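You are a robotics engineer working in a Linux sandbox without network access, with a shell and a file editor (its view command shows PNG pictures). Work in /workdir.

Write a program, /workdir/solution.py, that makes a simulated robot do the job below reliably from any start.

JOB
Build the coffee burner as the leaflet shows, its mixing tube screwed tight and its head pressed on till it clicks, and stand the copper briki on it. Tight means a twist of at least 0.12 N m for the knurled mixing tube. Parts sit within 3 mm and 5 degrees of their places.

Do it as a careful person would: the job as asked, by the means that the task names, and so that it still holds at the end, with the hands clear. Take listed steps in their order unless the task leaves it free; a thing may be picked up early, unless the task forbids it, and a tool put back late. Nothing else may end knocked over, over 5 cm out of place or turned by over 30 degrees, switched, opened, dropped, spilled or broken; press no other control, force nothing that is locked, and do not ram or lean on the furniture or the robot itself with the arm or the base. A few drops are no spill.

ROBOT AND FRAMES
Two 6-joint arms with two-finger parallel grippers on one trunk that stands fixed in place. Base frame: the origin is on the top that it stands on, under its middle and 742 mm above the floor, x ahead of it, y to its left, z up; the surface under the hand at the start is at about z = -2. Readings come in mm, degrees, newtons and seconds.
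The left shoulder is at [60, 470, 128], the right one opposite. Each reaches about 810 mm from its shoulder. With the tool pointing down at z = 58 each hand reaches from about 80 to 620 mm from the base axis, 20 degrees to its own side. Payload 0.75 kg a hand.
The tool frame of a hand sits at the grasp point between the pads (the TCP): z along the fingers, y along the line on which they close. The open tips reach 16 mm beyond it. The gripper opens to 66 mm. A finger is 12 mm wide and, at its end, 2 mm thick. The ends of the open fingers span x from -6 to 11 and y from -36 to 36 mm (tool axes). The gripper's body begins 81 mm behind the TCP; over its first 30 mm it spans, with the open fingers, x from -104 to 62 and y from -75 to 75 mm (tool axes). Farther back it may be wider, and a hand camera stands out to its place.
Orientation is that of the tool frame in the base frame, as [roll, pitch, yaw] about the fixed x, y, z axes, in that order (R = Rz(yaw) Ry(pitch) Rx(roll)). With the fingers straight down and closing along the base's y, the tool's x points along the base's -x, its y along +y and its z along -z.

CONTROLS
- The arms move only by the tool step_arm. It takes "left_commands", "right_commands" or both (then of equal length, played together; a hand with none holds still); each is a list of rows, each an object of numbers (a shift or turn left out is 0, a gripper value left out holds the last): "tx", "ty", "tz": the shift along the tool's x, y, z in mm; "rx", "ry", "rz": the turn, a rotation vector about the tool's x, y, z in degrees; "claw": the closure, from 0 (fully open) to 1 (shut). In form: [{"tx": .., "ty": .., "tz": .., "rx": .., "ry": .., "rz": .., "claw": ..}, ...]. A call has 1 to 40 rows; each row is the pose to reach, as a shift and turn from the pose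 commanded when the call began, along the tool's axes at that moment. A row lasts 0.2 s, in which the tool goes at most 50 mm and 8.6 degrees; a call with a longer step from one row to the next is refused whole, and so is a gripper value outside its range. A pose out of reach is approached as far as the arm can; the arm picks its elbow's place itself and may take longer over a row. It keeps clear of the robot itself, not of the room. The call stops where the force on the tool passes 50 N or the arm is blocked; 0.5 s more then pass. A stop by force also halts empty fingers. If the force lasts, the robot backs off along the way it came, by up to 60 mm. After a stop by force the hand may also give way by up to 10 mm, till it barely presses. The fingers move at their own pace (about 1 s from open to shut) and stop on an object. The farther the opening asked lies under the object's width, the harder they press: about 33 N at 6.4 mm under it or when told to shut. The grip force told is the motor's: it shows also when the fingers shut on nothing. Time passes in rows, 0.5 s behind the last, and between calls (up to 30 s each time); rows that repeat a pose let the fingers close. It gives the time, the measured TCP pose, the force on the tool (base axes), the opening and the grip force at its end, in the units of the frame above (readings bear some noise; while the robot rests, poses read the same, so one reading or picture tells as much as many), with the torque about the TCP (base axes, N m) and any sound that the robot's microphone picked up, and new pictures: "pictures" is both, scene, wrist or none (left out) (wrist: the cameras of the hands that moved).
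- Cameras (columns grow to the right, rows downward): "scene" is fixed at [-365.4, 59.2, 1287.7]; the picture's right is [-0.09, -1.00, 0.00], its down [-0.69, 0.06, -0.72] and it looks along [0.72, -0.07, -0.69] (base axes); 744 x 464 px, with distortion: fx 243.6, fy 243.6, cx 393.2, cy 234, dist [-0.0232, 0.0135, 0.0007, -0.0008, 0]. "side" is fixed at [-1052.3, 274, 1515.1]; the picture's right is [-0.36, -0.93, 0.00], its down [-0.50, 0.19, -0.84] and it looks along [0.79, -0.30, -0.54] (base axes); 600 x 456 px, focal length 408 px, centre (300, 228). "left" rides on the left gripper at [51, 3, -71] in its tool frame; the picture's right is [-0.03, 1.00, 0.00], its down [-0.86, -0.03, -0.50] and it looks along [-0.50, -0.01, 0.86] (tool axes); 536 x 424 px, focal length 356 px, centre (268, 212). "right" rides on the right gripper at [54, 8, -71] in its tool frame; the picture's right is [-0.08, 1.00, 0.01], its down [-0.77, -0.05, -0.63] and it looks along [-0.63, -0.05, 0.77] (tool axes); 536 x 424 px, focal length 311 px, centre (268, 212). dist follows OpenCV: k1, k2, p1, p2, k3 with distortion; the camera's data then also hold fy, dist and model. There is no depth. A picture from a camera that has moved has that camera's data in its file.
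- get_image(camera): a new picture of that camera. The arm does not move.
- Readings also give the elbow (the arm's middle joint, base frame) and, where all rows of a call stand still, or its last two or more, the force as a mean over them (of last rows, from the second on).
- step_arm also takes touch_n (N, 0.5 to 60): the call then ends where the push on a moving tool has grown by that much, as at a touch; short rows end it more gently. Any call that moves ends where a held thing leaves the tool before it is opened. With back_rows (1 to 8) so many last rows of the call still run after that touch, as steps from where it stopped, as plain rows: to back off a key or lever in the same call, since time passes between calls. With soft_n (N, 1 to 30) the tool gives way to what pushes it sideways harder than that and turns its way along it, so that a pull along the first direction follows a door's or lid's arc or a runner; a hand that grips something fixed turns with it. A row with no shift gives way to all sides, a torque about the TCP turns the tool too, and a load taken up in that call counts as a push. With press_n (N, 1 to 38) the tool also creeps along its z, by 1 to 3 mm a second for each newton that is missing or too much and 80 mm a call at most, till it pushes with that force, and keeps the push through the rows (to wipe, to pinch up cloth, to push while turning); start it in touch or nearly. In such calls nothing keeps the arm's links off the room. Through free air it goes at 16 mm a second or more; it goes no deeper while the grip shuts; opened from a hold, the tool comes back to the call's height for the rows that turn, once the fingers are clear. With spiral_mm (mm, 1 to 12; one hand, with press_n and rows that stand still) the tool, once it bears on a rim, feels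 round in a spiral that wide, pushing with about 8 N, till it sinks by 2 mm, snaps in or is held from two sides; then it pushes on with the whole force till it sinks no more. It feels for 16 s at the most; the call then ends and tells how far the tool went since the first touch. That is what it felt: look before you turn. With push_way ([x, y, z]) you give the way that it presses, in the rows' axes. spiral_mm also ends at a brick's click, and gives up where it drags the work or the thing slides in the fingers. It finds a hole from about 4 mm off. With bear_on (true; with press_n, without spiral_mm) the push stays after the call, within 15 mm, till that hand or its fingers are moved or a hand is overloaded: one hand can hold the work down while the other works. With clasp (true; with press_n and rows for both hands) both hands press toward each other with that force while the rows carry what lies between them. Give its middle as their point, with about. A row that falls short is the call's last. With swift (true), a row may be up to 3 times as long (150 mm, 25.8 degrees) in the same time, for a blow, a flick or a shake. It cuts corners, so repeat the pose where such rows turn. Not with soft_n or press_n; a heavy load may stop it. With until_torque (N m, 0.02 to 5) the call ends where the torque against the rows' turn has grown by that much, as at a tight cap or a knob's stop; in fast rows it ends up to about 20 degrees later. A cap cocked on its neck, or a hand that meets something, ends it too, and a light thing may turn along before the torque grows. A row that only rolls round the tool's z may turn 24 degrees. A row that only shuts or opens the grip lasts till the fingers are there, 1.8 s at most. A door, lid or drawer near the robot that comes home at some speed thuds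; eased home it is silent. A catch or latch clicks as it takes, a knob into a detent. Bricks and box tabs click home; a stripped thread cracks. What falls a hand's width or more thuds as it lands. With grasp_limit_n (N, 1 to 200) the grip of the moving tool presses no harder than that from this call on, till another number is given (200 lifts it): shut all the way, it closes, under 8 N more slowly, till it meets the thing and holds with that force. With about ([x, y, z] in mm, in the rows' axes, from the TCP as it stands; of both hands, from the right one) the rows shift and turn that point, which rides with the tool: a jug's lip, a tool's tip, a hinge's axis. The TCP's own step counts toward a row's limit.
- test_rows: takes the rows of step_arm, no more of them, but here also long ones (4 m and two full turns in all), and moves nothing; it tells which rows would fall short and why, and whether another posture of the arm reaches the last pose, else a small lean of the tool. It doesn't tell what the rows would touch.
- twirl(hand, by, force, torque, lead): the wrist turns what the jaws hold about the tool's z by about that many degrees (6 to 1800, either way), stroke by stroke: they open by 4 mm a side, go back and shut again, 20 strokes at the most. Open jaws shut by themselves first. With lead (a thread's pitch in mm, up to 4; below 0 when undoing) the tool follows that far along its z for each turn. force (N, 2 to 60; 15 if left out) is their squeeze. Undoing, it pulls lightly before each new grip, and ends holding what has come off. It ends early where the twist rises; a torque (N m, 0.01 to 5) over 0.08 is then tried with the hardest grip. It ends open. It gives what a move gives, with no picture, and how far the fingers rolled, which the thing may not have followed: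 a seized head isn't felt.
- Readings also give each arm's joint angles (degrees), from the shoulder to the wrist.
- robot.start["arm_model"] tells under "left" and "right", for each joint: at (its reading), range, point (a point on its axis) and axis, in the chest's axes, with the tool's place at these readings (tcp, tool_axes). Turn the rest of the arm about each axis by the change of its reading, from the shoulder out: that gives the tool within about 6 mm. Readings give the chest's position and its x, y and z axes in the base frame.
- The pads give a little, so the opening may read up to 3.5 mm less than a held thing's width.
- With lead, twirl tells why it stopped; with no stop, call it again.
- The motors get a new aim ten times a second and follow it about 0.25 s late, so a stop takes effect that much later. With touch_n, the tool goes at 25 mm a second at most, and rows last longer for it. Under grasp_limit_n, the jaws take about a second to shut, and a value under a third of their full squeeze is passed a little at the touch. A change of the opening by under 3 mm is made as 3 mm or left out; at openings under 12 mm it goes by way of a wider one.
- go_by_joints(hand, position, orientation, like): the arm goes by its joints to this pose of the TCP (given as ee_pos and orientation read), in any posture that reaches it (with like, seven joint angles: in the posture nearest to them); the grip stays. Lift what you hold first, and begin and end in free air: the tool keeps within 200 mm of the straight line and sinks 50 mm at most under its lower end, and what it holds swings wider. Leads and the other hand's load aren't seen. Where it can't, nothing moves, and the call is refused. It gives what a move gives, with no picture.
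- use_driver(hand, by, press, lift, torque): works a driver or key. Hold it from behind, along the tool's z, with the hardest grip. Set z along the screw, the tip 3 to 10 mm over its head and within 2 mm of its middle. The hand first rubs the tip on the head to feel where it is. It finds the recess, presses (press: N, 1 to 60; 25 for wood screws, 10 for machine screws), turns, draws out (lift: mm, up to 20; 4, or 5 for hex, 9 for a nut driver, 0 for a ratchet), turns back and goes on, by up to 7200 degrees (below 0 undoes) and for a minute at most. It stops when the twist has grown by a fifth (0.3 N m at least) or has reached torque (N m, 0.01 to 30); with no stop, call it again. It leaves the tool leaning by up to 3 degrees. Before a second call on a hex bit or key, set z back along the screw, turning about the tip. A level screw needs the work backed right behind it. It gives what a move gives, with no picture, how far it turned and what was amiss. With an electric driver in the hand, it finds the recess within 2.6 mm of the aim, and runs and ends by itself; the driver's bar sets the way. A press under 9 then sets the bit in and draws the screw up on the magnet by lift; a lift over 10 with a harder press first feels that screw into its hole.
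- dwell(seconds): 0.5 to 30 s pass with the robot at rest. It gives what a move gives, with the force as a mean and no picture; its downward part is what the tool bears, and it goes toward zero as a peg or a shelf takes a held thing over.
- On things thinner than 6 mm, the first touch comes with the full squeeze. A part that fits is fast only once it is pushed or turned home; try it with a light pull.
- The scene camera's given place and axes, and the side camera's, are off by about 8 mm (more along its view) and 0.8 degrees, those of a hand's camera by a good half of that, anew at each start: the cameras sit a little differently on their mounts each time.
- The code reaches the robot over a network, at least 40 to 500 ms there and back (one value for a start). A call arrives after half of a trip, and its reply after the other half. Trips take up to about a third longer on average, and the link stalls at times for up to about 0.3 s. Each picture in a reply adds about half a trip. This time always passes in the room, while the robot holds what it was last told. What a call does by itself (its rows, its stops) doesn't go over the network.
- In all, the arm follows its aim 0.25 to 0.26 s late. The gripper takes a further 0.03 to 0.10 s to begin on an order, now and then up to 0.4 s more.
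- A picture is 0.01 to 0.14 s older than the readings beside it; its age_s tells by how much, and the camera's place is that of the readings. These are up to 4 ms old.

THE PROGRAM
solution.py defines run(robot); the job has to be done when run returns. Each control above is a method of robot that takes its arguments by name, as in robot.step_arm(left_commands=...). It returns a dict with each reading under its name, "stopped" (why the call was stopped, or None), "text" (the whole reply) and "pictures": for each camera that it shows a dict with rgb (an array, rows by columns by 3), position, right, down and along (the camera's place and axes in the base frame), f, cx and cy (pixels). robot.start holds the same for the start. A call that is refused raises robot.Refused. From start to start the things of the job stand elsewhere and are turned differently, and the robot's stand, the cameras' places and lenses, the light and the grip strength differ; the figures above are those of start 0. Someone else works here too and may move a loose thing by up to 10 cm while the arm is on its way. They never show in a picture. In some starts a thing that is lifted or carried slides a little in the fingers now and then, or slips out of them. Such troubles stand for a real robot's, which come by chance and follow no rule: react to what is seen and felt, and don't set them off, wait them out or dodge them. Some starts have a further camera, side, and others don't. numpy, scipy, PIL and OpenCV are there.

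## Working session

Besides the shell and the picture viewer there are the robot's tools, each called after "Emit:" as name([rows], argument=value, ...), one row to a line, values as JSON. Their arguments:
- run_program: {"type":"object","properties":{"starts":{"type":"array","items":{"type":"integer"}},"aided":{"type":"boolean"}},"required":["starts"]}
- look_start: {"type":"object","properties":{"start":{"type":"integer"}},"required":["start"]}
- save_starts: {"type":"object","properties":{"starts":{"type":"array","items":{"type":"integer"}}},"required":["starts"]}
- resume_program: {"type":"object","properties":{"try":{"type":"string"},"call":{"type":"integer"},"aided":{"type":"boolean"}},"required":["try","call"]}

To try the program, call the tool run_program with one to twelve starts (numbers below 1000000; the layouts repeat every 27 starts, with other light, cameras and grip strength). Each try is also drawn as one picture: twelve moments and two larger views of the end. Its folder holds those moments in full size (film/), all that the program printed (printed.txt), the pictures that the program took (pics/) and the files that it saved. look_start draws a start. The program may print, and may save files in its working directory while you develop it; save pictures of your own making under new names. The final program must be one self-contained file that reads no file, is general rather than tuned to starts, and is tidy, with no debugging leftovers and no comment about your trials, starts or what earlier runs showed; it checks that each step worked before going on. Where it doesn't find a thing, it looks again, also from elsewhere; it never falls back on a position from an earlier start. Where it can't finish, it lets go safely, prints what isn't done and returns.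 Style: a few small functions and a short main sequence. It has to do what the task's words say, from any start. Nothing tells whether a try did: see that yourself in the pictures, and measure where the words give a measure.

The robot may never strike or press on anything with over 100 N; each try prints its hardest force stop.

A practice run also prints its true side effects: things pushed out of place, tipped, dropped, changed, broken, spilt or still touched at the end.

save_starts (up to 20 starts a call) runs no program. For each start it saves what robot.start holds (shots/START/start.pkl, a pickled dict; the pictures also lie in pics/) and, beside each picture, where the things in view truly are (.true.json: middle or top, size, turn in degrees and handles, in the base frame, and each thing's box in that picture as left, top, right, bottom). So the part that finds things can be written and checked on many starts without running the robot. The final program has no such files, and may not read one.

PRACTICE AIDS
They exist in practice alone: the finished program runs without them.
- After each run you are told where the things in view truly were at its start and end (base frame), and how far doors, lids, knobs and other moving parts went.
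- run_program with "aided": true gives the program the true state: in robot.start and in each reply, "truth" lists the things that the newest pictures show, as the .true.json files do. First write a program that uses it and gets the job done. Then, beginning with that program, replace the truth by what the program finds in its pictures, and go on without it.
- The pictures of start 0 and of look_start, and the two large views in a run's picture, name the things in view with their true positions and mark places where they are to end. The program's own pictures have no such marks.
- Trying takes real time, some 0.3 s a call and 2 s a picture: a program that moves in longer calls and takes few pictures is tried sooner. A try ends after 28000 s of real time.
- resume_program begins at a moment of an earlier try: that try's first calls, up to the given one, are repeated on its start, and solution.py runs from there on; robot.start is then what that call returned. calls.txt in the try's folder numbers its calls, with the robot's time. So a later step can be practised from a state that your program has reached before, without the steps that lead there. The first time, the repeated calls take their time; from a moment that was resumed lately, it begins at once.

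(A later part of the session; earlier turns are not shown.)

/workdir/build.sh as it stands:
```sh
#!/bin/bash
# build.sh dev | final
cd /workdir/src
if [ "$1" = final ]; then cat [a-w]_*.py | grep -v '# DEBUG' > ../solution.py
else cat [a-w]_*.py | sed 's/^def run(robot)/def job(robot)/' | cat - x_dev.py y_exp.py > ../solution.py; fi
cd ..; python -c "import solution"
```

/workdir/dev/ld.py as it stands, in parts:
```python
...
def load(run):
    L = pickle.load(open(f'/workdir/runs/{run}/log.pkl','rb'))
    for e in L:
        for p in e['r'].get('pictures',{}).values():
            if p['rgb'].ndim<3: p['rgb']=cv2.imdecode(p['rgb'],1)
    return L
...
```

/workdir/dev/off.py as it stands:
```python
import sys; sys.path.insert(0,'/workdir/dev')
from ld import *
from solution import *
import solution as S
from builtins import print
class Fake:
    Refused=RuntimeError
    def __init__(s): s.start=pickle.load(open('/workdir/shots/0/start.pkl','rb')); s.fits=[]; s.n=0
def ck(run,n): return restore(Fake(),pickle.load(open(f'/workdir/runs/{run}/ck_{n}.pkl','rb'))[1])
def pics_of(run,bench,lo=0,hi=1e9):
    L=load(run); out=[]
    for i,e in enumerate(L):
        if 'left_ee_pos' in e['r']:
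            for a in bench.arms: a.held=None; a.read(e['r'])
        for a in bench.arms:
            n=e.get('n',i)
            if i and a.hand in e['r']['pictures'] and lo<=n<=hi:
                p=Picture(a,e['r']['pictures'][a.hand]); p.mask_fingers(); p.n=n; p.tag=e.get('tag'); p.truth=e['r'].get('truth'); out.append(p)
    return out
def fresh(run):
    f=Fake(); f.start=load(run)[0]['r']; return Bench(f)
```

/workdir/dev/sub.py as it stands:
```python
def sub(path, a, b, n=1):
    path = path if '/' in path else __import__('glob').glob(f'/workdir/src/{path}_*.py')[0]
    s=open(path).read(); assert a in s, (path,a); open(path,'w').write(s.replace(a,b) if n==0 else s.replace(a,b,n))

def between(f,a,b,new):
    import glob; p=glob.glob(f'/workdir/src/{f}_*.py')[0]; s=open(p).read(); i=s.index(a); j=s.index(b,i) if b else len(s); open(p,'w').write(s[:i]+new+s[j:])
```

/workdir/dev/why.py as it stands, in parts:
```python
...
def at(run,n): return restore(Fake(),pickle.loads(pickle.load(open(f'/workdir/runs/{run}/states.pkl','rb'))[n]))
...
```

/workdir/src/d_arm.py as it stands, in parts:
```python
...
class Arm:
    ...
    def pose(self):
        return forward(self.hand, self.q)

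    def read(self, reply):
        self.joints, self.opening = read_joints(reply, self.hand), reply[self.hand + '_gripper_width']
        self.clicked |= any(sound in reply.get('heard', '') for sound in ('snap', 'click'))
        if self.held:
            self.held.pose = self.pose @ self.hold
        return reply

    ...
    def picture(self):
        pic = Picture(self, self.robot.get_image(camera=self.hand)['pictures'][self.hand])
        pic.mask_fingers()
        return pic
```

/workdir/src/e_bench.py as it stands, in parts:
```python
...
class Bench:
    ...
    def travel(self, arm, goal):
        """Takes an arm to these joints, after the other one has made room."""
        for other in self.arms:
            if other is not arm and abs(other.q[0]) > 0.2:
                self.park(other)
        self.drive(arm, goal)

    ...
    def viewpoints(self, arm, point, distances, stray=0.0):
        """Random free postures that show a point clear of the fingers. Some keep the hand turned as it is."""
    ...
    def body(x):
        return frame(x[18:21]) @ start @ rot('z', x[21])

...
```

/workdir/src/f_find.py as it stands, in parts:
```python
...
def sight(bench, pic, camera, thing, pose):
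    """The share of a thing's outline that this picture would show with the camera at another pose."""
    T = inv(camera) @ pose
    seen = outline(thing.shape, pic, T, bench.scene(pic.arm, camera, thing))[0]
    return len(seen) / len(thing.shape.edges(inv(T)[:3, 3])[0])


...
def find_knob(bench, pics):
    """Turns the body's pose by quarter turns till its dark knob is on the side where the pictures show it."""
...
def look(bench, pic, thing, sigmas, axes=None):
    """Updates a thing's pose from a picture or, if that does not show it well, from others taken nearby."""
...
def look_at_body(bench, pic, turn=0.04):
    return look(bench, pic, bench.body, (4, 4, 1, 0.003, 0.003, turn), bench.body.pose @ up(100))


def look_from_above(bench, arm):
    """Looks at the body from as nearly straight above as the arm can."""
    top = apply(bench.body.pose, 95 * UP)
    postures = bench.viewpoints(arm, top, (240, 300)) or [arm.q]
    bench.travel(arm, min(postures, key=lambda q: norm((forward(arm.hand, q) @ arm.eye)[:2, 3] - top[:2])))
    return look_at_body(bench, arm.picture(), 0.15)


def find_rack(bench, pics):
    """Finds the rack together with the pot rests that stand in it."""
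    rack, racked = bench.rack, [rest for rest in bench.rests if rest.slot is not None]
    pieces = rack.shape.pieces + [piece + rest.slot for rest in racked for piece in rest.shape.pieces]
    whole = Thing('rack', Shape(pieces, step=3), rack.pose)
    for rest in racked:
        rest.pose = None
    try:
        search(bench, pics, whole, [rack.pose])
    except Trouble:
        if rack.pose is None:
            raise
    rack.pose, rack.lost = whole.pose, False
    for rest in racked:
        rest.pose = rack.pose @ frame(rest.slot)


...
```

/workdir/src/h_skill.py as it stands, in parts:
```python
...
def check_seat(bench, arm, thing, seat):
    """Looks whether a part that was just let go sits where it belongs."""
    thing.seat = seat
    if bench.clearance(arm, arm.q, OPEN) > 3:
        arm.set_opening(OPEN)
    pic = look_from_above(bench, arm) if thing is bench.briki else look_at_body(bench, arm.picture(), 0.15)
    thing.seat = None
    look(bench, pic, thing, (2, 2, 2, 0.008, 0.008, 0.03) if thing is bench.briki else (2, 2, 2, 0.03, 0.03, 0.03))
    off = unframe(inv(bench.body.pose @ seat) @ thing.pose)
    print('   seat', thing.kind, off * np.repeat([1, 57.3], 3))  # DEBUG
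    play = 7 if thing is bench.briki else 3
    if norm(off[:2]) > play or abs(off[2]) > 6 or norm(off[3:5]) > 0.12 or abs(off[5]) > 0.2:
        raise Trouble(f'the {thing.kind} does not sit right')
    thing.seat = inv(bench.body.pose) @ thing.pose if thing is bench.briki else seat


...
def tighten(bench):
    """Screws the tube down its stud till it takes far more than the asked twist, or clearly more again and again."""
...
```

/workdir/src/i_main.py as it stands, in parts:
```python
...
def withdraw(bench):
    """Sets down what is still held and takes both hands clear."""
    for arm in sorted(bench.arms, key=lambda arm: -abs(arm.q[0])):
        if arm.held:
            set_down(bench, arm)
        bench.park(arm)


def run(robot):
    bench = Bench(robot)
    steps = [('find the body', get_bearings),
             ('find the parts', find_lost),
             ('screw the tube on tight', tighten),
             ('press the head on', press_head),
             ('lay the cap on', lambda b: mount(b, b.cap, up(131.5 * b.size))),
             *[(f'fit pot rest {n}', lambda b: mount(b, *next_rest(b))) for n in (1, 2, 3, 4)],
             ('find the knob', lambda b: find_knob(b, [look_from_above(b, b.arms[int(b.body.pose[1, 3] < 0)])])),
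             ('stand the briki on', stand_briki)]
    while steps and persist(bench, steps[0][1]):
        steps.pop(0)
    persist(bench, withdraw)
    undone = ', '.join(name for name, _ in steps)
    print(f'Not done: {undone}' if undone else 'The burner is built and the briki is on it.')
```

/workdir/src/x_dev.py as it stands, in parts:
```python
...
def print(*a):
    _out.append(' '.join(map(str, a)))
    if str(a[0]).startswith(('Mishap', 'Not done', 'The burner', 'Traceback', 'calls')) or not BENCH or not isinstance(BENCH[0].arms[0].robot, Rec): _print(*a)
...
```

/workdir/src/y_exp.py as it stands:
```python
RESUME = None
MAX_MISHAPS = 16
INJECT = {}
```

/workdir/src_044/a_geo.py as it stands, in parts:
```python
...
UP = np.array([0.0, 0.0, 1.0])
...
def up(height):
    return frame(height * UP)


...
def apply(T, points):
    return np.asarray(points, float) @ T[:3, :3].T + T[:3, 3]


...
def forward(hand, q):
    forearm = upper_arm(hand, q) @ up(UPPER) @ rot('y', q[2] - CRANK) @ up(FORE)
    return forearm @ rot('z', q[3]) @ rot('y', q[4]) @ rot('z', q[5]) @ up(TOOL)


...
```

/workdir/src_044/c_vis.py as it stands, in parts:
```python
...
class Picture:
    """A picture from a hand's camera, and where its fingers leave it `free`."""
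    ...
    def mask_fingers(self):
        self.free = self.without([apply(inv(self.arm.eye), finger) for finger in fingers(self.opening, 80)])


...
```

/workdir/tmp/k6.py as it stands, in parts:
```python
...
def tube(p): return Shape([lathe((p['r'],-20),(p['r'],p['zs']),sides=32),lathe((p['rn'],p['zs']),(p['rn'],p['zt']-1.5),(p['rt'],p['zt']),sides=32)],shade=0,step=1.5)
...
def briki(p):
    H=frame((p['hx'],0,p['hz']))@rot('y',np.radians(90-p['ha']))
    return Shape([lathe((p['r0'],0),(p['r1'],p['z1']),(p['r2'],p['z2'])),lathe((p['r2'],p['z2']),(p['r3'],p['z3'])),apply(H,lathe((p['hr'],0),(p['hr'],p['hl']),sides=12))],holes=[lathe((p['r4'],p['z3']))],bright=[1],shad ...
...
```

View /workdir/tmp/a.png

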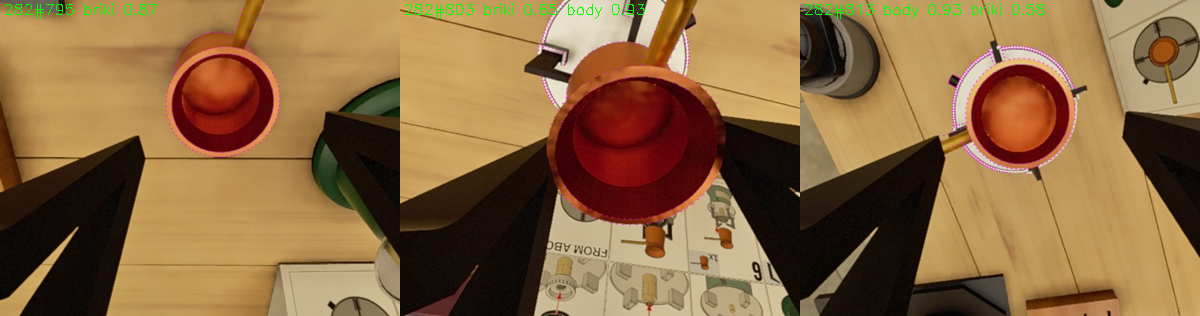

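```bash
cd /workdir && python - <<'E'
import sys; sys.path.insert(0,'dev')
from sub import *
between('f','def look_from_above','def find_rack','''def look_from_above(bench, arm, thing):
    """Looks at the body from nearly straight above, so that the picture shows much of this thing."""
    top, pic = apply(bench.body.pose, 95 * UP), arm.picture()

    def fault(q):
        camera = forward(arm.hand, q) @ arm.eye
        return norm(camera[:2, 3] - top[:2]) - 300 * sight(bench, pic, camera, thing, thing.pose)

    bench.travel(arm, min(bench.viewpoints(arm, top, (240, 300)) or [arm.q], key=fault))
    return look_at_body(bench, arm.picture(), 0.15)


def look_for_knob(bench):
    find_knob(bench, [look_from_above(bench, bench.arms[int(bench.body.pose[1, 3] < 0)], bench.body)])


''')
sub('h',"""    pic = look_from_above(bench, arm) if thing is bench.briki else look_at_body(bench, arm.picture(), 0.15)
    thing.seat = None
    look(bench, pic, thing, (2, 2, 2, 0.008, 0.008, 0.03) if""","""    pic = look_from_above(bench, arm, thing) if thing is bench.briki else look_at_body(bench, arm.picture(), 0.15)
    thing.seat = None
    look(bench, pic, thing, (2, 2, 2, 0.008, 0.008, 0.06) if""")
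sub('i',"lambda b: find_knob(b, [look_from_above(b, b.arms[int(b.body.pose[1, 3] < 0)])])","look_for_knob")
E
./build.sh; cat dev/why.py | head -20; python - <<'E'
import sys,re,glob; sys.path.insert(0,'/workdir/dev')
from why import *
import numpy as np
for r in sorted(glob.glob('/workdir/runs/049*')):
    n=int(re.findall(r'#(\d+) look briki',open(r+'/out.txt').read())[-1])
    b=at(r.split('/')[-1],n-1); arm=max(b.arms,key=lambda a:abs(a.q[0]))
    pic=S.Picture(arm,dict(rgb=np.zeros((424,536,3),np.uint8),f=330,cx=268,cy=212)); pic.mask_fingers()
    top=S.apply(b.body.pose,95*S.UP); V=[]
    for q in b.viewpoints(arm,top,(240,300)):
        c=S.forward(arm.hand,q)@arm.eye; V.append((S.norm(c[:2,3]-top[:2]),S.sight(b,pic,c,b.briki,b.briki.pose),c[2,3]))
    print(r[-3:],len(V),np.round(min(V),2),np.round(min(V,key=lambda v:v[0]-300*v[1]),2),round(max(v[1] for v in V),2))
E
```

```text
import sys; sys.path.insert(0,'/workdir/dev')
from off import *
def at(run,n): return restore(Fake(),pickle.loads(pickle.load(open(f'/workdir/runs/{run}/states.pkl','rb'))[n]))
def why(b,thing,top=8):
    out=[]
    for arm in b.arms:
        for g in grasps(b,thing):
            for turn in turns(24 if thing.kind in ROUND else 1):
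                T=thing.pose@turn@g.pose
                if T[2,2]<-0.5 and abs(T[2,1])<0.3:
                    qs=[inverse(arm.hand,T),inverse(arm.hand,up(50)@T)]
                    st=max(map(strain,qs))
                    if st<np.inf:
                        bl=hand_balls(g.gap); gg=MAST.gaps(apply(T,bl[:,:3]))-bl[:,3:]; i,j=np.unravel_index(gg.argmin(),gg.shape)
                        out.append((round(min(b.clearance(arm,q,g.gap,[thing]) for q in qs),1),arm.hand,round(g.width),round(np.degrees(np.arccos(-T[2,2]))),round(T[2,1],2),round(st,1),round(gg.min(),1),bl[i].round().tolist(),j))
    for o in sorted(out)[::-1][:top]: print(*o)
if __name__=='__main__':
    b=at(sys.argv[1],int(sys.argv[2])); print([np.degrees(a.offset).round(1) for a in b.arms],b.body.pose[:3,3]); why(b,getattr(b,sys.argv[3]),14)
280 50 [  8.53   0.97 332.93] [  8.97   1.   345.97] 1.0
281 50 [ 23.81   0.77 351.08] [ 29.63   0.82 387.25] 1.0
282 50 [  5.27   0.79 344.14] [ 23.81   0.98 344.92] 1.0
283 50 [  7.64   0.87 345.65] [ 20.82   1.   377.86] 1.0
284 50 [ 24.82   1.   350.71] [ 24.82   1.   350.71] 1.0
285 50 [ 14.94   1.   347.6 ] [ 14.94   1.   347.6 ] 1.0
286 50 [ 26.02   0.88 363.68] [ 27.87   0.93 383.4 ] 1.0
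287 50 [ 30.25   1.   347.82] [ 30.25   1.   347.82] 1.0
```

```bash
cd /workdir && grep -n -e 'head cost' -e 'tight ' runs/049_start285/out.txt; python - <<'E'
import glob,pickle,numpy as np
out=[]
for r in sorted(glob.glob('/workdir/runs/04[12359]_*')+glob.glob('/workdir/runs/03[78]_*')):
    L=pickle.load(open(r+'/log.pkl','rb'))
    y=[t['yaw'] for e in L[100:] for t in e['r'].get('truth',[]) if t['name']=='burner body']
    if y: out.append(int((y[-1]-y[0]+180)%360-180))
print(sorted(out))
E
N=$(grep -o '#[0-9]* head cost' runs/049_start285/out.txt | head -1 | tr -dc 0-9); cat > src/y_exp.py <<E
RESUME = ('049_start285', $N)
MAX_MISHAPS = 6
INJECT = {}
def experiment(bench):
    for _ in range(2):
        bench.tube.seat = up(95 * bench.size); tighten(bench)
    withdraw(bench)
E
./build.sh; echo $N
```

```text
64:      tight  0.065 0.25250000000000006
65:== #434 head cost 1.4 left lean 12 w 41.4 to [186.5  -83.46 119.63]
[-31, -25, -17, -14, -14, -6, -5, -5, -4, -4, -3, -2, -2, -2, -1, -1, -1, -1, -1, -1, -1, -1, -1, -1, -1, -1, 0, 0, 0, 0, 0, 0, 0, 0, 0, 0, 0, 0, 0, 1, 1, 1, 1, 1, 1, 1, 1, 1]
434
```

Emit:
resume_program(try="049_start285", call=434, aided=true)

```text
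start 285: the program ran to its end; ended at 931 s after 158 calls; force stops 0; side effects: none; picture: runs/050_start285/film.png
truly, at the start (base frame, mm): burner body middle [178.0, -80.0, 51.0], turned 45.0 degrees; flame cap middle [-27.0, 216.0, 3.0], turned 117.0 degrees; pot rest middle [148.0, -231.0, 35.0], turned -117.0 degrees; pot rest middle [179.0, -247.0, 35.0], turned -117.0 degrees; pot rest middle [210.0, -263.0, 35.0], turned -117.0 degrees; pot rest middle [241.0, -279.0, 35.0], turned -117.0 degrees; copper briki middle [212.0, -432.0, 39.0], turned -129.0 degrees; knurled mixing tube middle [199.0, 86.0, 7.0], turned 162.0 degrees; burner head middle [14.0, 129.0, 4.0], turned -177.0 degrees; pot rest rack middle [188.0, -267.0, 7.0], turned -117.0 degrees; ouzo glass middle [433.0, -594.0, 51.0], turned -13.0 degrees; cappuccino cup middle [548.0, 396.0, 31.0], turned -92.0 degrees; leaflet middle [442.0, -189.0, 128.0], turned -100.0 degrees; olive pot lid middle [270.0, 874.0, 12.0], turned -97.0 degrees; wine jug middle [597.0, 683.0, 54.0], turned -47.0 degrees
truly, at the end (base frame, mm): burner body middle [178.0, -87.0, 51.0], turned -29.0 degrees; flame cap middle [-27.0, 216.0, 3.0], turned 117.0 degrees; pot rest middle [148.0, -231.0, 35.0], turned -117.0 degrees; pot rest middle [179.0, -247.0, 35.0], turned -117.0 degrees; pot rest middle [210.0, -263.0, 35.0], turned -117.0 degrees; pot rest middle [241.0, -279.0, 35.0], turned -117.0 degrees; copper briki middle [212.0, -432.0, 39.0], turned -129.0 degrees; knurled mixing tube middle [178.0, -87.0, 106.0], turned -178.0 degrees; burner head middle [14.0, 129.0, 4.0], turned -177.0 degrees; ouzo glass middle [433.0, -594.0, 51.0], turned -13.0 degrees; pot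 rest rack middle [188.0, -267.0, 7.0], turned -117.0 degrees; leaflet middle [442.0, -189.0, 128.0], turned -100.0 degrees; cappuccino cup middle [548.0, 396.0, 31.0], turned -92.0 degrees
calls 592 cpu 2
```

```bash
cd /workdir; cat > dev/drops.py <<'E'
import glob,pickle,re,sys,numpy as np
N=dict(head='burner head',cap='flame cap',briki='copper briki',tube='knurled mixing tube')
for r in sorted(sum([glob.glob(f'/workdir/runs/{g}') for g in sys.argv[1:]],[])):
    try: t=open(r+'/out.txt').read()
    except: continue
    ev=[(k,int(n),'nat') for k,n in re.findall(r'the (\w+) slipped out.*\n   !! #(\d+)',t)]+[(k,int(n),'inj') for n,k in re.findall(r'#(\d+) INJECTED (\w+)',t)]
    ev=[e for e in ev if e[0] in N]
    if not ev: continue
    L={e['n']:e for e in pickle.load(open(r+'/log.pkl','rb'))}
    for k,n,how in ev:
        x=[x for m in range(n+3,n+20) if m in L for x in L[m]['r'].get('truth',[]) if x['name']==N[k]]
        print(r[-12:-9],r[-3:],k,how,x and (x[0]['centre'],x[0]['tilt']),'OK' if 'is built' in t else 'fail')
E
python dev/drops.py '03*' '04*' | sort -k3,4; ls -d runs/03* runs/04* | wc -l; cat runs/03*/out.txt runs/04*/out.txt | grep -c 'rest slipped'
```

```text
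043 266 briki inj ([40.0, -150.0, 35.0], 0) OK
043 267 briki inj ([-106.0, -63.0, 8.0], 180) fail
043 268 briki inj ([161.0, -196.0, 42.0], 0) OK
043 269 briki inj ([110.0, -247.0, 18.0], 92) fail
043 271 briki inj ([269.0, -187.0, 14.0], 92) fail
032 214 cap inj ([323.0, -93.0, 4.0], 0) fail
032 216 cap inj ([164.0, 72.0, 4.0], 0) fail
033 219 cap inj ([128.0, 131.0, -2.0], 0) fail
033 218 cap nat ([301.0, 232.0, -1.0], 0) fail
036 232 cap nat ([178.0, 3.0, -1.0], 0) OK
045 272 cap nat ([323.0, 143.0, -1.0], 0) OK
031 215 head inj ([202.0, 254.0, 6.0], 0) fail
032 214 head inj ([258.0, 170.0, 5.0], 0) fail
032 216 head inj ([65.0, 109.0, 5.0], 0) fail
033 218 head inj ([209.0, 270.0, 0.0], 0) fail
033 219 head inj ([256.0, 349.0, 0.0], 0) fail
042 259 head nat ([159.0, 75.0, 0.0], 0) OK
042 261 head nat ([-23.0, 327.0, 5.0], 0) fail
033 219 tube inj ([372.0, 130.0, 3.0], 90) fail
042 264 tube nat ([15.0, 200.0, 7.0], 90) OK
049 284 tube nat ([57.0, 149.0, 3.0], 90) OK
89
11
```

```bash
cd /workdir && printf 'RESUME = None\nMAX_MISHAPS = 16\nINJECT = {}\n' > src/y_exp.py && ./build.sh final && cp -r src src_051 && cat > dev/lint.py <<'E'
import ast,re,collections
s=open('/workdir/solution.py').read(); t=ast.parse(s)
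words=collections.Counter(re.findall(r'[A-Za-z_]\w*',re.sub(r'""".*?"""|#[^\n]*','',s,flags=re.S)))
for n in ast.walk(t):
    if isinstance(n,(ast.FunctionDef,ast.ClassDef)) and words[n.name]<2: print('unused',n.name)
    if isinstance(n,ast.Name) and isinstance(n.ctx,ast.Store) and words[n.id]<2: print('unused',n.id)
    if isinstance(n,ast.Attribute) and isinstance(n.ctx,ast.Store) and words[n.attr]<2: print('unused',n.attr)
    if isinstance(n,ast.FunctionDef):
        st={x.id for x in ast.walk(n) if isinstance(x,ast.Name) and isinstance(x.ctx,ast.Store)}|{a.arg for a in n.args.args}
        ld={x.id for x in ast.walk(n) if isinstance(x,ast.Name) and isinstance(x.ctx,ast.Load)}
        if st-ld-{'_','self'}: print(n.name,'unused local',st-ld-{'_','self'})
        if n.end_lineno-n.lineno>26: print('long',n.name,n.end_lineno-n.lineno)
print([l for l in s.split('\n') if 'print(' in l or 'open(' in l or len(l)>120], s.count('\n'))
print(re.findall(r'\n\n\n\n+.*',s), repr(s[-30:]))
E
python dev/lint.py
```

```text
table_poses unused local {'score'}
unused run
long __init__ 28
long route 27
["            print('Mishap:', trouble)", "    print(f'Not done: {undone}' if undone else 'The burner is built and the briki is on it.')"] 1576
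[] "t and the briki is on it.')\n\n\n"
```

```bash
cd /workdir && sed -i "s/grep -v '# DEBUG' > /grep -v '# DEBUG' | head -n -2 > /" build.sh && ./build.sh final && tail -c 120 solution.py | cat -A | tail -2; cat > dev/chk.py <<'E'
"""chk.py < 'truly, at the end' lines: end state against the leaflet"""
import sys,re,numpy as np
for l in sys.stdin:
    T=[(n.strip(),np.array(eval(p)),float(a)) for n,p,a in re.findall(r'([a-z ]+) middle (\[.*?\]), turned (\S+)',l)]
    if not T: continue
E
md5sum solution.py
```

```text
ame for name, _ in steps)$
    print(f'Not done: {undone}' if undone else 'The burner is built and the briki is on it.')$
6d79b79c49bfb843951c0cd7d3afc8b3  solution.py
```

Emit:
run_program(starts=[288,289,290,291,292,293,294,295])

```text
start 288: the program ran to its end; ended at 1031 s after 639 calls; force stops 0; side effects: none; picture: runs/051_start288/film.png
truly, at the start (base frame, mm): burner body middle [243.0, 49.0, 54.0], turned 102.0 degrees; flame cap middle [214.0, 232.0, 4.0], turned -116.0 degrees; pot rest middle [198.0, -95.0, 37.0], turned -77.0 degrees; pot rest middle [233.0, -87.0, 37.0], turned -77.0 degrees; pot rest middle [269.0, -79.0, 37.0], turned -77.0 degrees; pot rest middle [304.0, -71.0, 37.0], turned -77.0 degrees; copper briki middle [193.0, -254.0, 42.0], turned 13.0 degrees; knurled mixing tube middle [125.0, 130.0, 9.0], turned 98.0 degrees; burner head middle [61.0, 293.0, 5.0], turned -109.0 degrees; leaflet middle [491.0, 72.0, 135.0], turned -88.0 degrees; pot rest rack middle [254.0, -97.0, 8.0], turned -77.0 degrees; ouzo glass middle [494.0, -407.0, 50.0], turned -103.0 degrees
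truly, at the end (base frame, mm): burner body middle [243.0, 60.0, 54.0], turned 90.0 degrees; flame cap middle [243.0, 61.0, 139.0], turned -131.0 degrees; pot rest middle [244.0, 95.0, 125.0], turned 90.0 degrees; pot rest middle [279.0, 60.0, 125.0], turned 0.0 degrees; pot rest middle [242.0, 24.0, 125.0], turned -90.0 degrees; pot rest middle [206.0, 60.0, 125.0], turned 180.0 degrees; copper briki middle [243.0, 100.0, 202.0], turned 90.0 degrees; knurled mixing tube middle [243.0, 60.0, 111.0], turned 114.0 degrees; burner head middle [243.0, 60.0, 131.0], turned 161.0 degrees; ouzo glass middle [494.0, -407.0, 50.0], turned -103.0 degrees; cappuccino cup middle [525.0, 578.0, 32.0], turned -137.0 degrees
The burner is built and the briki is on it.

start 289: the program ran to its end; ended at 1006 s after 604 calls; force stops 0; side effects: none; picture: runs/051_start289/film.png
truly, at the start (base frame, mm): burner body middle [207.0, 38.0, 47.0], turned 109.0 degrees; flame cap middle [35.0, 98.0, -3.0], turned 148.0 degrees; pot rest middle [2.0, -93.0, 30.0], turned -96.0 degrees; pot rest middle [38.0, -97.0, 30.0], turned -96.0 degrees; pot rest middle [74.0, -101.0, 30.0], turned -96.0 degrees; pot rest middle [110.0, -105.0, 30.0], turned -96.0 degrees; copper briki middle [145.0, -316.0, 35.0], turned 9.0 degrees; knurled mixing tube middle [230.0, -129.0, 2.0], turned 100.0 degrees; burner head middle [154.0, 271.0, -1.0], turned 43.0 degrees; leaflet middle [395.0, 94.0, 133.0], turned -82.0 degrees; pot rest rack middle [55.0, -114.0, 2.0], turned -96.0 degrees; ouzo glass middle [626.0, -497.0, 41.0], turned -4.0 degrees
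truly, at the end (base frame, mm): burner body middle [206.0, 38.0, 47.0], turned 109.0 degrees; flame cap middle [207.0, 37.0, 131.0], turned 31.0 degrees; pot rest middle [195.0, 70.0, 117.0], turned 109.0 degrees; pot rest middle [173.0, 27.0, 117.0], turned -161.0 degrees; pot rest middle [218.0, 4.0, 117.0], turned -71.0 degrees; pot rest middle [239.0, 49.0, 117.0], turned 18.0 degrees; copper briki middle [192.0, 77.0, 194.0], turned 109.0 degrees; knurled mixing tube middle [206.0, 38.0, 103.0], turned -146.0 degrees; burner head middle [206.0, 38.0, 123.0], turned 137.0 degrees; cappuccino cup middle [370.0, 543.0, 27.0], turned -70.0 degrees
The burner is built and the briki is on it.

start 290: the program ran to its end; ended at 1573 s after 871 calls; force stops 0; side effects: none; picture: runs/051_start290/film.png
truly, at the start (base frame, mm): burner body middle [167.0, 124.0, 51.0], turned 127.0 degrees; flame cap middle [221.0, -16.0, 1.0], turned -27.0 degrees; pot rest middle [28.0, -252.0, 34.0], turned -61.0 degrees; pot rest middle [60.0, -235.0, 34.0], turned -61.0 degrees; pot rest middle [92.0, -217.0, 34.0], turned -61.0 degrees; pot rest middle [124.0, -200.0, 34.0], turned -61.0 degrees; copper briki middle [31.0, -113.0, 38.0], turned -176.0 degrees; knurled mixing tube middle [58.0, 233.0, 6.0], turned -144.0 degrees; burner head middle [25.0, 322.0, 2.0], turned -115.0 degrees; leaflet middle [437.0, -12.0, 127.0], turned -89.0 degrees; pot rest rack middle [83.0, -239.0, 5.0], turned -61.0 degrees
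truly, at the end (base frame, mm): burner body middle [167.0, 124.0, 51.0], turned 127.0 degrees; flame cap middle [167.0, 125.0, 135.0], turned -79.0 degrees; pot rest middle [147.0, 152.0, 121.0], turned 127.0 degrees; pot rest middle [140.0, 104.0, 121.0], turned -143.0 degrees; pot rest middle [188.0, 97.0, 121.0], turned -53.0 degrees; pot rest middle [194.0, 145.0, 121.0], turned 37.0 degrees; copper briki middle [143.0, 156.0, 198.0], turned 127.0 degrees; knurled mixing tube middle [167.0, 124.0, 107.0], turned 83.0 degrees; burner head middle [167.0, 124.0, 127.0], turned 9.0 degrees; cappuccino cup middle [327.0, 515.0, 30.0], turned -71.0 degrees; pot rest rack middle [84.0, -240.0, 5.0], turned -61.0 degrees
Mishap: the cap slipped out of the fingers
The burner is built and the briki is on it.

start 291: the program ran to its end; ended at 1214 s after 713 calls; force stops 0; side effects: none; picture: runs/051_start291/film.png
truly, at the start (base frame, mm): burner body middle [159.0, 9.0, 51.0], turned -82.0 degrees; flame cap middle [260.0, 188.0, 2.0], turned -73.0 degrees; pot rest middle [226.0, -288.0, 34.0], turned -118.0 degrees; pot rest middle [257.0, -304.0, 34.0], turned -118.0 degrees; pot rest middle [288.0, -321.0, 34.0], turned -118.0 degrees; pot rest middle [319.0, -337.0, 34.0], turned -118.0 degrees; copper briki middle [96.0, -149.0, 39.0], turned -164.0 degrees; knurled mixing tube middle [9.0, 80.0, 7.0], turned 156.0 degrees; burner head middle [89.0, 259.0, 4.0], turned 117.0 degrees; cappuccino cup middle [550.0, 586.0, 31.0], turned -49.0 degrees; pot rest rack middle [266.0, -325.0, 7.0], turned -118.0 degrees; leaflet middle [497.0, 132.0, 134.0], turned -78.0 degrees; wine jug middle [464.0, 876.0, 54.0], turned -34.0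 degrees
truly, at the end (base frame, mm): burner body middle [159.0, 9.0, 51.0], turned -82.0 degrees; flame cap middle [260.0, 188.0, 2.0], turned -73.0 degrees; pot rest middle [226.0, -288.0, 34.0], turned -118.0 degrees; pot rest middle [257.0, -304.0, 34.0], turned -118.0 degrees; pot rest middle [288.0, -321.0, 34.0], turned -118.0 degrees; pot rest middle [319.0, -337.0, 34.0], turned -118.0 degrees; copper briki middle [96.0, -149.0, 39.0], turned -164.0 degrees; knurled mixing tube middle [304.0, 82.0, 7.0], turned 169.0 degrees; burner head middle [89.0, 259.0, 4.0], turned 117.0 degrees; pot rest rack middle [266.0, -325.0, 7.0], turned -118.0 degrees; cappuccino cup middle [550.0, 586.0, 31.0], turned -49.0 degrees
Mishap: the tube slipped out of the fingers
Mishap: no grasp suited the tube as it was
Mishap: no grasp suited the tube as it was
Mishap: no grasp suited the tube as it was
Mishap: no grasp suited the tube as it was
Mishap: there is nothing under the left hand
Mishap: no grasp suited the tube as it was
Mishap: no grasp suited the tube as it was
Mishap: no grasp suited the tube as it was
Mishap: no grasp suited the tube as it was
Mishap: no grasp suited the tube as it was
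Mishap: the left arm fell short (out of reach)
Not done: screw the tube on tight, press the head on, lay the cap on, fit pot rest 1, fit pot rest 2, fit pot rest 3, fit pot rest 4, find the knob, stand the briki on

start 292: the program ran to its end; ended at 1268 s after 729 calls; force stops 0; side effects: none; picture: runs/051_start292/film.png
truly, at the start (base frame, mm): burner body middle [163.0, 2.0, 57.0], turned -112.0 degrees; flame cap middle [262.0, 231.0, 5.0], turned -105.0 degrees; pot rest middle [155.0, -160.0, 39.0], turned -80.0 degrees; pot rest middle [192.0, -153.0, 39.0], turned -80.0 degrees; pot rest middle [230.0, -146.0, 39.0], turned -80.0 degrees; pot rest middle [268.0, -140.0, 39.0], turned -80.0 degrees; copper briki middle [315.0, -347.0, 44.0], turned -138.0 degrees; knurled mixing tube middle [178.0, 105.0, 10.0], turned 58.0 degrees; burner head middle [126.0, 223.0, 6.0], turned -170.0 degrees; leaflet middle [443.0, 69.0, 130.0], turned -100.0 degrees; pot rest rack middle [214.0, -165.0, 9.0], turned -80.0 degrees; ouzo glass middle [580.0, -539.0, 49.0], turned -74.0 degrees
truly, at the end (base frame, mm): burner body middle [163.0, 2.0, 57.0], turned -112.0 degrees; flame cap middle [163.0, 3.0, 147.0], turned -143.0 degrees; pot rest middle [176.0, 37.0, 132.0], turned 68.0 degrees; pot rest middle [128.0, 17.0, 132.0], turned 158.0 degrees; pot rest middle [150.0, -32.0, 131.0], turned -112.0 degrees; pot rest middle [197.0, -10.0, 131.0], turned -22.0 degrees; copper briki middle [147.0, -37.0, 213.0], turned -112.0 degrees; knurled mixing tube middle [163.0, 2.0, 117.0], turned 20.0 degrees; burner head middle [163.0, 2.0, 138.0], turned 53.0 degrees; pot rest rack middle [212.0, -171.0, 9.0], turned -79.0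 degrees
Mishap: the rest slipped out of the fingers
The burner is built and the briki is on it.

start 293: the program ran to its end; ended at 1261 s after 667 calls; force stops 0; side effects: none; picture: runs/051_start293/film.png
truly, at the start (base frame, mm): burner body middle [215.0, -58.0, 48.0], turned -103.0 degrees; flame cap middle [-48.0, 111.0, -3.0], turned -34.0 degrees; pot rest middle [265.0, -265.0, 30.0], turned 121.0 degrees; pot rest middle [234.0, -284.0, 30.0], turned 121.0 degrees; pot rest middle [202.0, -303.0, 30.0], turned 121.0 degrees; pot rest middle [170.0, -322.0, 30.0], turned 121.0 degrees; copper briki middle [11.0, -144.0, 35.0], turned 171.0 degrees; knurled mixing tube middle [204.0, 70.0, 2.0], turned -3.0 degrees; burner head middle [196.0, 201.0, -2.0], turned 117.0 degrees; cappuccino cup middle [444.0, 463.0, 27.0], turned -123.0 degrees; ouzo glass middle [563.0, -498.0, 40.0], turned -92.0 degrees; pot rest rack middle [210.0, -281.0, 1.0], turned 121.0 degrees
truly, at the end (base frame, mm): burner body middle [217.0, -62.0, 48.0], turned -106.0 degrees; flame cap middle [217.0, -62.0, 134.0], turned -95.0 degrees; pot rest middle [227.0, -28.0, 119.0], turned 74.0 degrees; pot rest middle [251.0, -73.0, 119.0], turned -16.0 degrees; pot rest middle [183.0, -53.0, 119.0], turned 164.0 degrees; pot rest middle [208.0, -96.0, 119.0], turned -106.0 degrees; copper briki middle [206.0, -100.0, 199.0], turned -106.0 degrees; knurled mixing tube middle [217.0, -62.0, 106.0], turned -168.0 degrees; burner head middle [217.0, -62.0, 126.0], turned -141.0 degrees; pot rest rack middle [208.0, -282.0, 1.0], turned 121.0 degrees; cappuccino cup middle [444.0, 463.0, 27.0], turned -123.0 degrees; ouzo glass middle [563.0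, -498.0, 40.0], turned -92.0 degrees
The burner is built and the briki is on it.

start 294: the program ran to its end; ended at 1170 s after 700 calls; force stops 0; side effects: none; picture: runs/051_start294/film.png
truly, at the start (base frame, mm): burner body middle [146.0, 38.0, 45.0], turned -99.0 degrees; flame cap middle [275.0, 301.0, -4.0], turned -141.0 degrees; pot rest middle [147.0, -331.0, 28.0], turned 84.0 degrees; pot rest middle [112.0, -328.0, 28.0], turned 84.0 degrees; pot rest middle [77.0, -324.0, 28.0], turned 84.0 degrees; pot rest middle [42.0, -321.0, 28.0], turned 84.0 degrees; copper briki middle [121.0, -118.0, 33.0], turned 27.0 degrees; knurled mixing tube middle [241.0, 116.0, 1.0], turned -108.0 degrees; burner head middle [13.0, -130.0, -3.0], turned 163.0 degrees; cappuccino cup middle [618.0, 507.0, 24.0], turned -98.0 degrees; ouzo glass middle [470.0, -527.0, 41.0], turned -21.0 degrees; pot rest rack middle [96.0, -312.0, 0.0], turned 84.0 degrees; leaflet middle [356.0, -60.0, 128.0], turned -101.0 degrees; wine jug middle [677.0, 779.0, 48.0], turned -51.0 degrees
truly, at the end (base frame, mm): burner body middle [145.0, 39.0, 45.0], turned -99.0 degrees; flame cap middle [145.0, 39.0, 127.0], turned 74.0 degrees; pot rest middle [140.0, 5.0, 113.0], turned -99.0 degrees; pot rest middle [179.0, 33.0, 113.0], turned -9.0 degrees; pot rest middle [112.0, 44.0, 113.0], turned 171.0 degrees; pot rest middle [150.0, 72.0, 113.0], turned 81.0 degrees; copper briki middle [140.0, 1.0, 189.0], turned -99.0 degrees; burner head middle [145.0, 39.0, 119.0], turned -116.0 degrees; ouzo glass middle [470.0, -527.0, 41.0], turned -21.0 degrees; pot rest rack middle [95.0, -315.0, 0.0], turned 85.0 degrees
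The burner is built and the briki is on it.

start 295: the program ran to its end; ended at 1376 s after 798 calls; force stops 0; side effects: none; picture: runs/051_start295/film.png
truly, at the start (base frame, mm): burner body middle [187.0, 122.0, 55.0], turned -179.0 degrees; flame cap middle [318.0, -108.0, 4.0], turned -170.0 degrees; pot rest middle [133.0, -236.0, 37.0], turned -167.0 degrees; pot rest middle [141.0, -272.0, 37.0], turned -167.0 degrees; pot rest middle [150.0, -307.0, 37.0], turned -167.0 degrees; pot rest middle [158.0, -343.0, 37.0], turned -167.0 degrees; copper briki middle [103.0, -112.0, 42.0], turned -2.0 degrees; burner head middle [318.0, 315.0, 5.0], turned -82.0 degrees; leaflet middle [515.0, 32.0, 127.0], turned -97.0 degrees; pot rest rack middle [131.0, -293.0, 8.0], turned -167.0 degrees
truly, at the end (base frame, mm): burner body middle [185.0, 122.0, 55.0], turned -177.0 degrees; flame cap middle [185.0, 124.0, 142.0], turned -175.0 degrees; pot rest middle [150.0, 119.0, 126.0], turned -177.0 degrees; pot rest middle [187.0, 87.0, 126.0], turned -87.0 degrees; pot rest middle [220.0, 124.0, 126.0], turned 3.0 degrees; pot rest middle [183.0, 157.0, 126.0], turned 92.0 degrees; copper briki middle [145.0, 119.0, 205.0], turned -177.0 degrees; knurled mixing tube middle [185.0, 122.0, 112.0], turned 7.0 degrees; burner head middle [185.0, 123.0, 133.0], turned -116.0 degrees; ouzo glass middle [436.0, -563.0, 50.0], turned -54.0 degrees; pot rest rack middle [130.0, -295.0, 8.0], turned -167.0 degrees
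Mishap: the left arm fell short (out of reach)
The burner is built and the briki is on it.
```

```bash
cd /workdir && ./build.sh
```

```text
(no output)
```

Emit:
run_program(starts=[291,295], aided=true)

```text
start 291: the program ran to its end; ended at 1207 s after 744 calls; force stops 0; side effects: none; picture: runs/052_start291/film.png
truly, at the start (base frame, mm): burner body middle [159.0, 9.0, 51.0], turned -82.0 degrees; flame cap middle [260.0, 188.0, 2.0], turned -73.0 degrees; pot rest middle [226.0, -288.0, 34.0], turned -118.0 degrees; pot rest middle [257.0, -304.0, 34.0], turned -118.0 degrees; pot rest middle [288.0, -321.0, 34.0], turned -118.0 degrees; pot rest middle [319.0, -337.0, 34.0], turned -118.0 degrees; copper briki middle [96.0, -149.0, 39.0], turned -164.0 degrees; knurled mixing tube middle [9.0, 80.0, 7.0], turned 156.0 degrees; burner head middle [89.0, 259.0, 4.0], turned 117.0 degrees; cappuccino cup middle [550.0, 586.0, 31.0], turned -49.0 degrees; pot rest rack middle [266.0, -325.0, 7.0], turned -118.0 degrees; leaflet middle [497.0, 132.0, 134.0], turned -78.0 degrees; wine jug middle [464.0, 876.0, 54.0], turned -34.0 degrees
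truly, at the end (base frame, mm): burner body middle [159.0, 10.0, 51.0], turned -82.0 degrees; flame cap middle [159.0, 10.0, 132.0], turned -95.0 degrees; pot rest middle [126.0, 5.0, 118.0], turned -172.0 degrees; pot rest middle [163.0, -23.0, 118.0], turned -82.0 degrees; pot rest middle [192.0, 14.0, 118.0], turned 8.0 degrees; pot rest middle [154.0, 43.0, 118.0], turned 98.0 degrees; copper briki middle [166.0, -30.0, 194.0], turned -82.0 degrees; knurled mixing tube middle [159.0, 10.0, 105.0], turned 46.0 degrees; burner head middle [159.0, 10.0, 124.0], turned -115.0 degrees; pot rest rack middle [263.0, -328.0, 7.0], turned -118.0 degrees; cappuccino cup middle [550.0, 586.0, 31.0], turned -49.0 degrees
Mishap: the body is not seen where it should be
The burner is built and the briki is on it.
calls 744 cpu 77

start 295: the program ran to its end; ended at 1691 s after 955 calls; force stops 0; side effects: none; picture: runs/052_start295/film.png
truly, at the start (base frame, mm): burner body middle [187.0, 122.0, 55.0], turned -179.0 degrees; flame cap middle [318.0, -108.0, 4.0], turned -170.0 degrees; pot rest middle [133.0, -236.0, 37.0], turned -167.0 degrees; pot rest middle [141.0, -272.0, 37.0], turned -167.0 degrees; pot rest middle [150.0, -307.0, 37.0], turned -167.0 degrees; pot rest middle [158.0, -343.0, 37.0], turned -167.0 degrees; copper briki middle [103.0, -112.0, 42.0], turned -2.0 degrees; burner head middle [318.0, 315.0, 5.0], turned -82.0 degrees; leaflet middle [515.0, 32.0, 127.0], turned -97.0 degrees; pot rest rack middle [131.0, -293.0, 8.0], turned -167.0 degrees
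truly, at the end (base frame, mm): burner body middle [186.0, 122.0, 55.0], turned -179.0 degrees; flame cap middle [186.0, 121.0, 141.0], turned -177.0 degrees; pot rest middle [150.0, 121.0, 126.0], turned -179.0 degrees; pot rest middle [186.0, 87.0, 126.0], turned -88.0 degrees; pot rest middle [221.0, 123.0, 126.0], turned 1.0 degrees; pot rest middle [184.0, 157.0, 126.0], turned 91.0 degrees; copper briki middle [144.0, 121.0, 205.0], turned -179.0 degrees; knurled mixing tube middle [186.0, 122.0, 112.0], turned -13.0 degrees; burner head middle [186.0, 122.0, 132.0], turned -124.0 degrees; ouzo glass middle [436.0, -563.0, 50.0], turned -54.0 degrees; pot rest rack middle [130.0, -293.0, 8.0], turned -166.0 degrees
Mishap: the left arm fell short (out of reach)
Mishap: the rest does not go into its seat
The burner is built and the briki is on it.
calls 955 cpu 93
```

View /workdir/runs/051_start291/film.png

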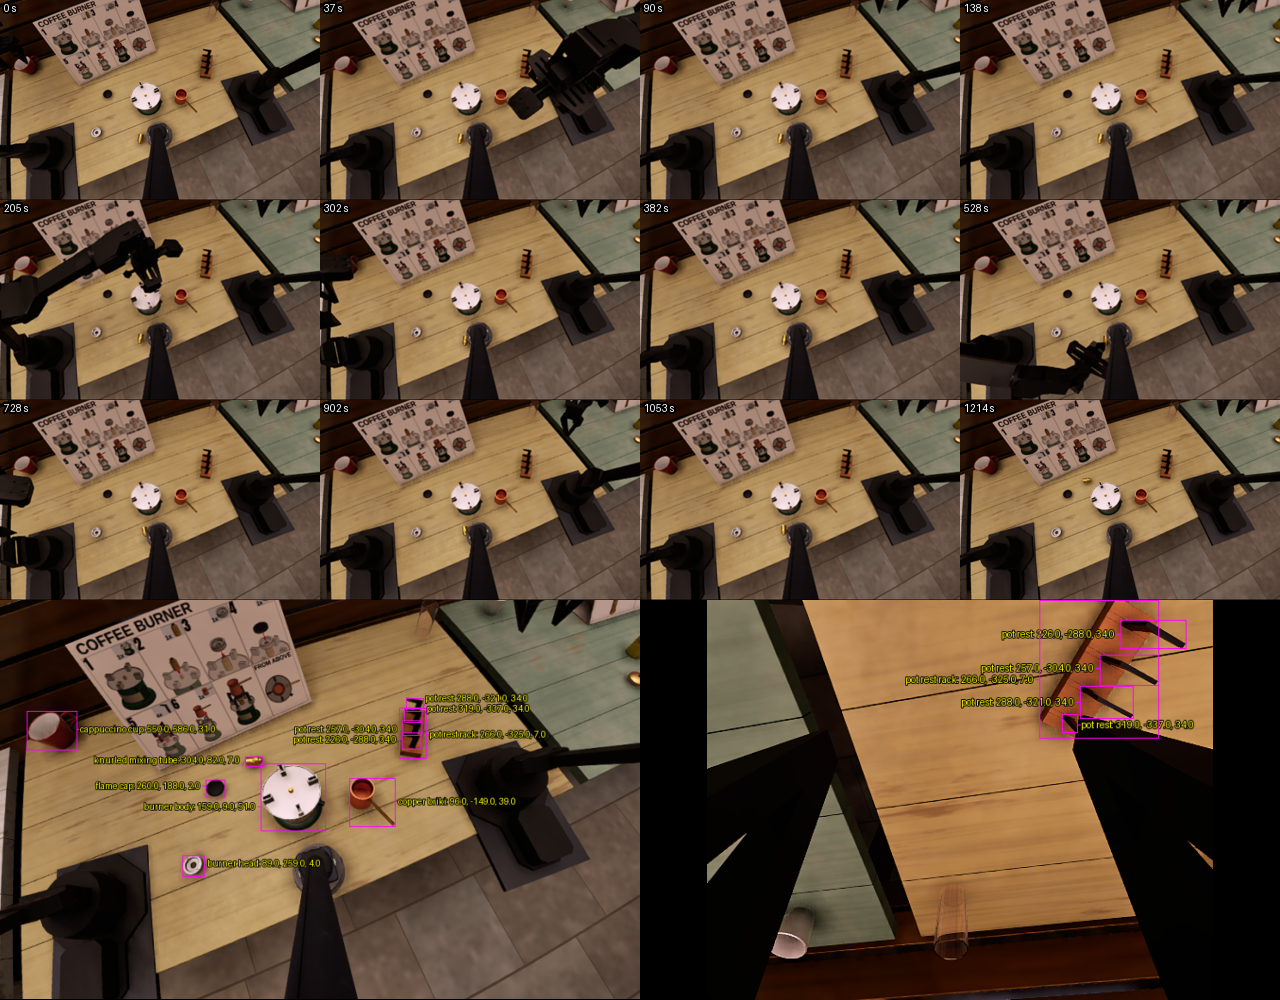

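```bash
cd /workdir && grep -n -i -e 'left the tool' -e stopped -e short runs/051_start291/calls.txt | cut -c1-200 | head; sed -n '150,153p' runs/051_start291/calls.txt | cut -c1-200; echo; grep -B4 -A3 'fell short' runs/052_start295/out.txt | cut -c1-420; grep -B45 'does not go into' runs/052_start295/out.txt | grep -v ' land ' | cut -c1-120;  grep -B6 -A6 'body is not seen' runs/052_start291/out.txt | cut -c1-120
```

```text
150 331.6 s step_arm
151 331.7 s get_image
152 333.9 s step_arm
153 334.0 s get_image

      tint 29.2
   search tube 0.74 [135.78 362.13   6.01] [-1.  0.  0.]
   truth {'burner body': ([187.0, 122.0, 55.0], -179.0, 0), 'flame cap': ([318.0, -108.0, 4.0], -170.0, 0), 'pot rest': ([158.0, -343.0, 37.0], -167.0, 0), 'copper briki': ([103.0, -112.0, 42.0], -2.0, 0), 'knurled mixing tube': ([119.0, 358.0, 8.0], -162.0, 90), 'burner head': ([318.0, 315.0, 5.0], -82.0, 0), 'ouzo glass': ([436.0, -563.0, 50.0], -54.0, 0), 'pot rest rack': ([131.0, -293.0, 8.0], -167.0, 0), 'leafle
== #101 tube cost 16.7 left lean 90 w 41.2 to [318.48   7.65   6.01]
Mishap: the left arm fell short (out of reach)
   !! #103 ["left hand out of reach, approached as far as the arm can: row 17 (row 17: the arm would meet the robot's body; short by 17.0 mm and 7.0 degrees)", "left joints allow a turn about the tool's z of: [50.0, 0.0]"] [53.1, 66.0]
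== #105 tube cost 19.7 left lean 90 w 41.2 to [318.48   7.65   6.01]
   #109 look tube 0.85 [-0.4   3.54  0.88] [-0.04 -0.13 -0.5 ] 1
   #809 in hand rest 0.62 [-0.06  0.14 -0.06] [ 0.28 -0.1   0.17]
   #817 over [-0.12 -0.21 27.38] [-0.62  0.21  0.27]
   sunk 0
   sunk 1.5
   sunk 2.5
   #826 in hand rest 0.58 [-0.14  0.41  0.19] [0.36 0.04 0.04]
   #829 look body 0.83 [0.33 0.01 0.17] [-0.13 -0.1   0.  ] 1
   #829 in hand rest 0.6 [ 0.15  0.15 -0.16] [0.03 0.11 0.22]
   #833 over [-0.43  0.28 26.42] [-0.12 -0.14  0.48]
   sunk 0
   sunk 1.5
   sunk 2.5
   #842 in hand rest 0.65 [ 0.04  4.35 -3.94] [ 1.49  0.   -0.09]
   #844 look body 0.76 [0.21 0.12 0.26] [-0.   -0.21 -0.1 ] 1
   #844 in hand rest 0.76 [ 0.34 -0.17 -0.48] [ 0.2   0.27 -0.12]
   #848 over [ 0.36  0.26 26.12] [-0.13 -0.2   0.5 ]
   sunk 0
   sunk 1.5
   sunk 2.5
   #858 in hand rest 0.72 [ 0.04 -0.11 -0.31] [ 0.21 -0.04  0.03]
   #861 look body 0.64 [-0.    1.71  0.29] [0.11 0.23 0.24] 1
   #861 in hand rest 0.79 [-0.27 -0.12 -0.27] [ 0.16 -0.11 -0.14]
   #869 over [-0.12 -0.43 26.03] [-0.35 -0.32 -0.21]
   sunk 0
   sunk 1.5
   sunk 2.5
   sunk 2.0
Mishap: the rest does not go into its seat
   #568 down [-0.06  0.15 -0.57 -0.18 -0.14 -0.09]
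   #569 grip 49.5 -1.3
   #572 in hand briki 0.47 [ 0.3  -0.22  0.39] [-0.22 -0.22  0.02]
   #575 look body 0.33 [-3.2  -1.35  1.26] [0.   0.   0.58] 0.86
   #577 look body 0.36 [0.58 0.31 0.36] [ 0.01  0.07 -0.23] 0.71
   #579 look body 0.4 [0.82 2.19 0.09] [ 0.09 -0.05 -0.26] 0.53
Mishap: the body is not seen where it should be
   !! #579 ['taken'] [66.0, 48.6]
      tint 28.2
   search body 0.53 [153.74   7.33  -5.75] [-0.   -0.01  1.  ]
      tint 41.5
   search body 0.53 [153.78   7.3   -5.93] [0. 0. 1.]
      tint 21.5
```

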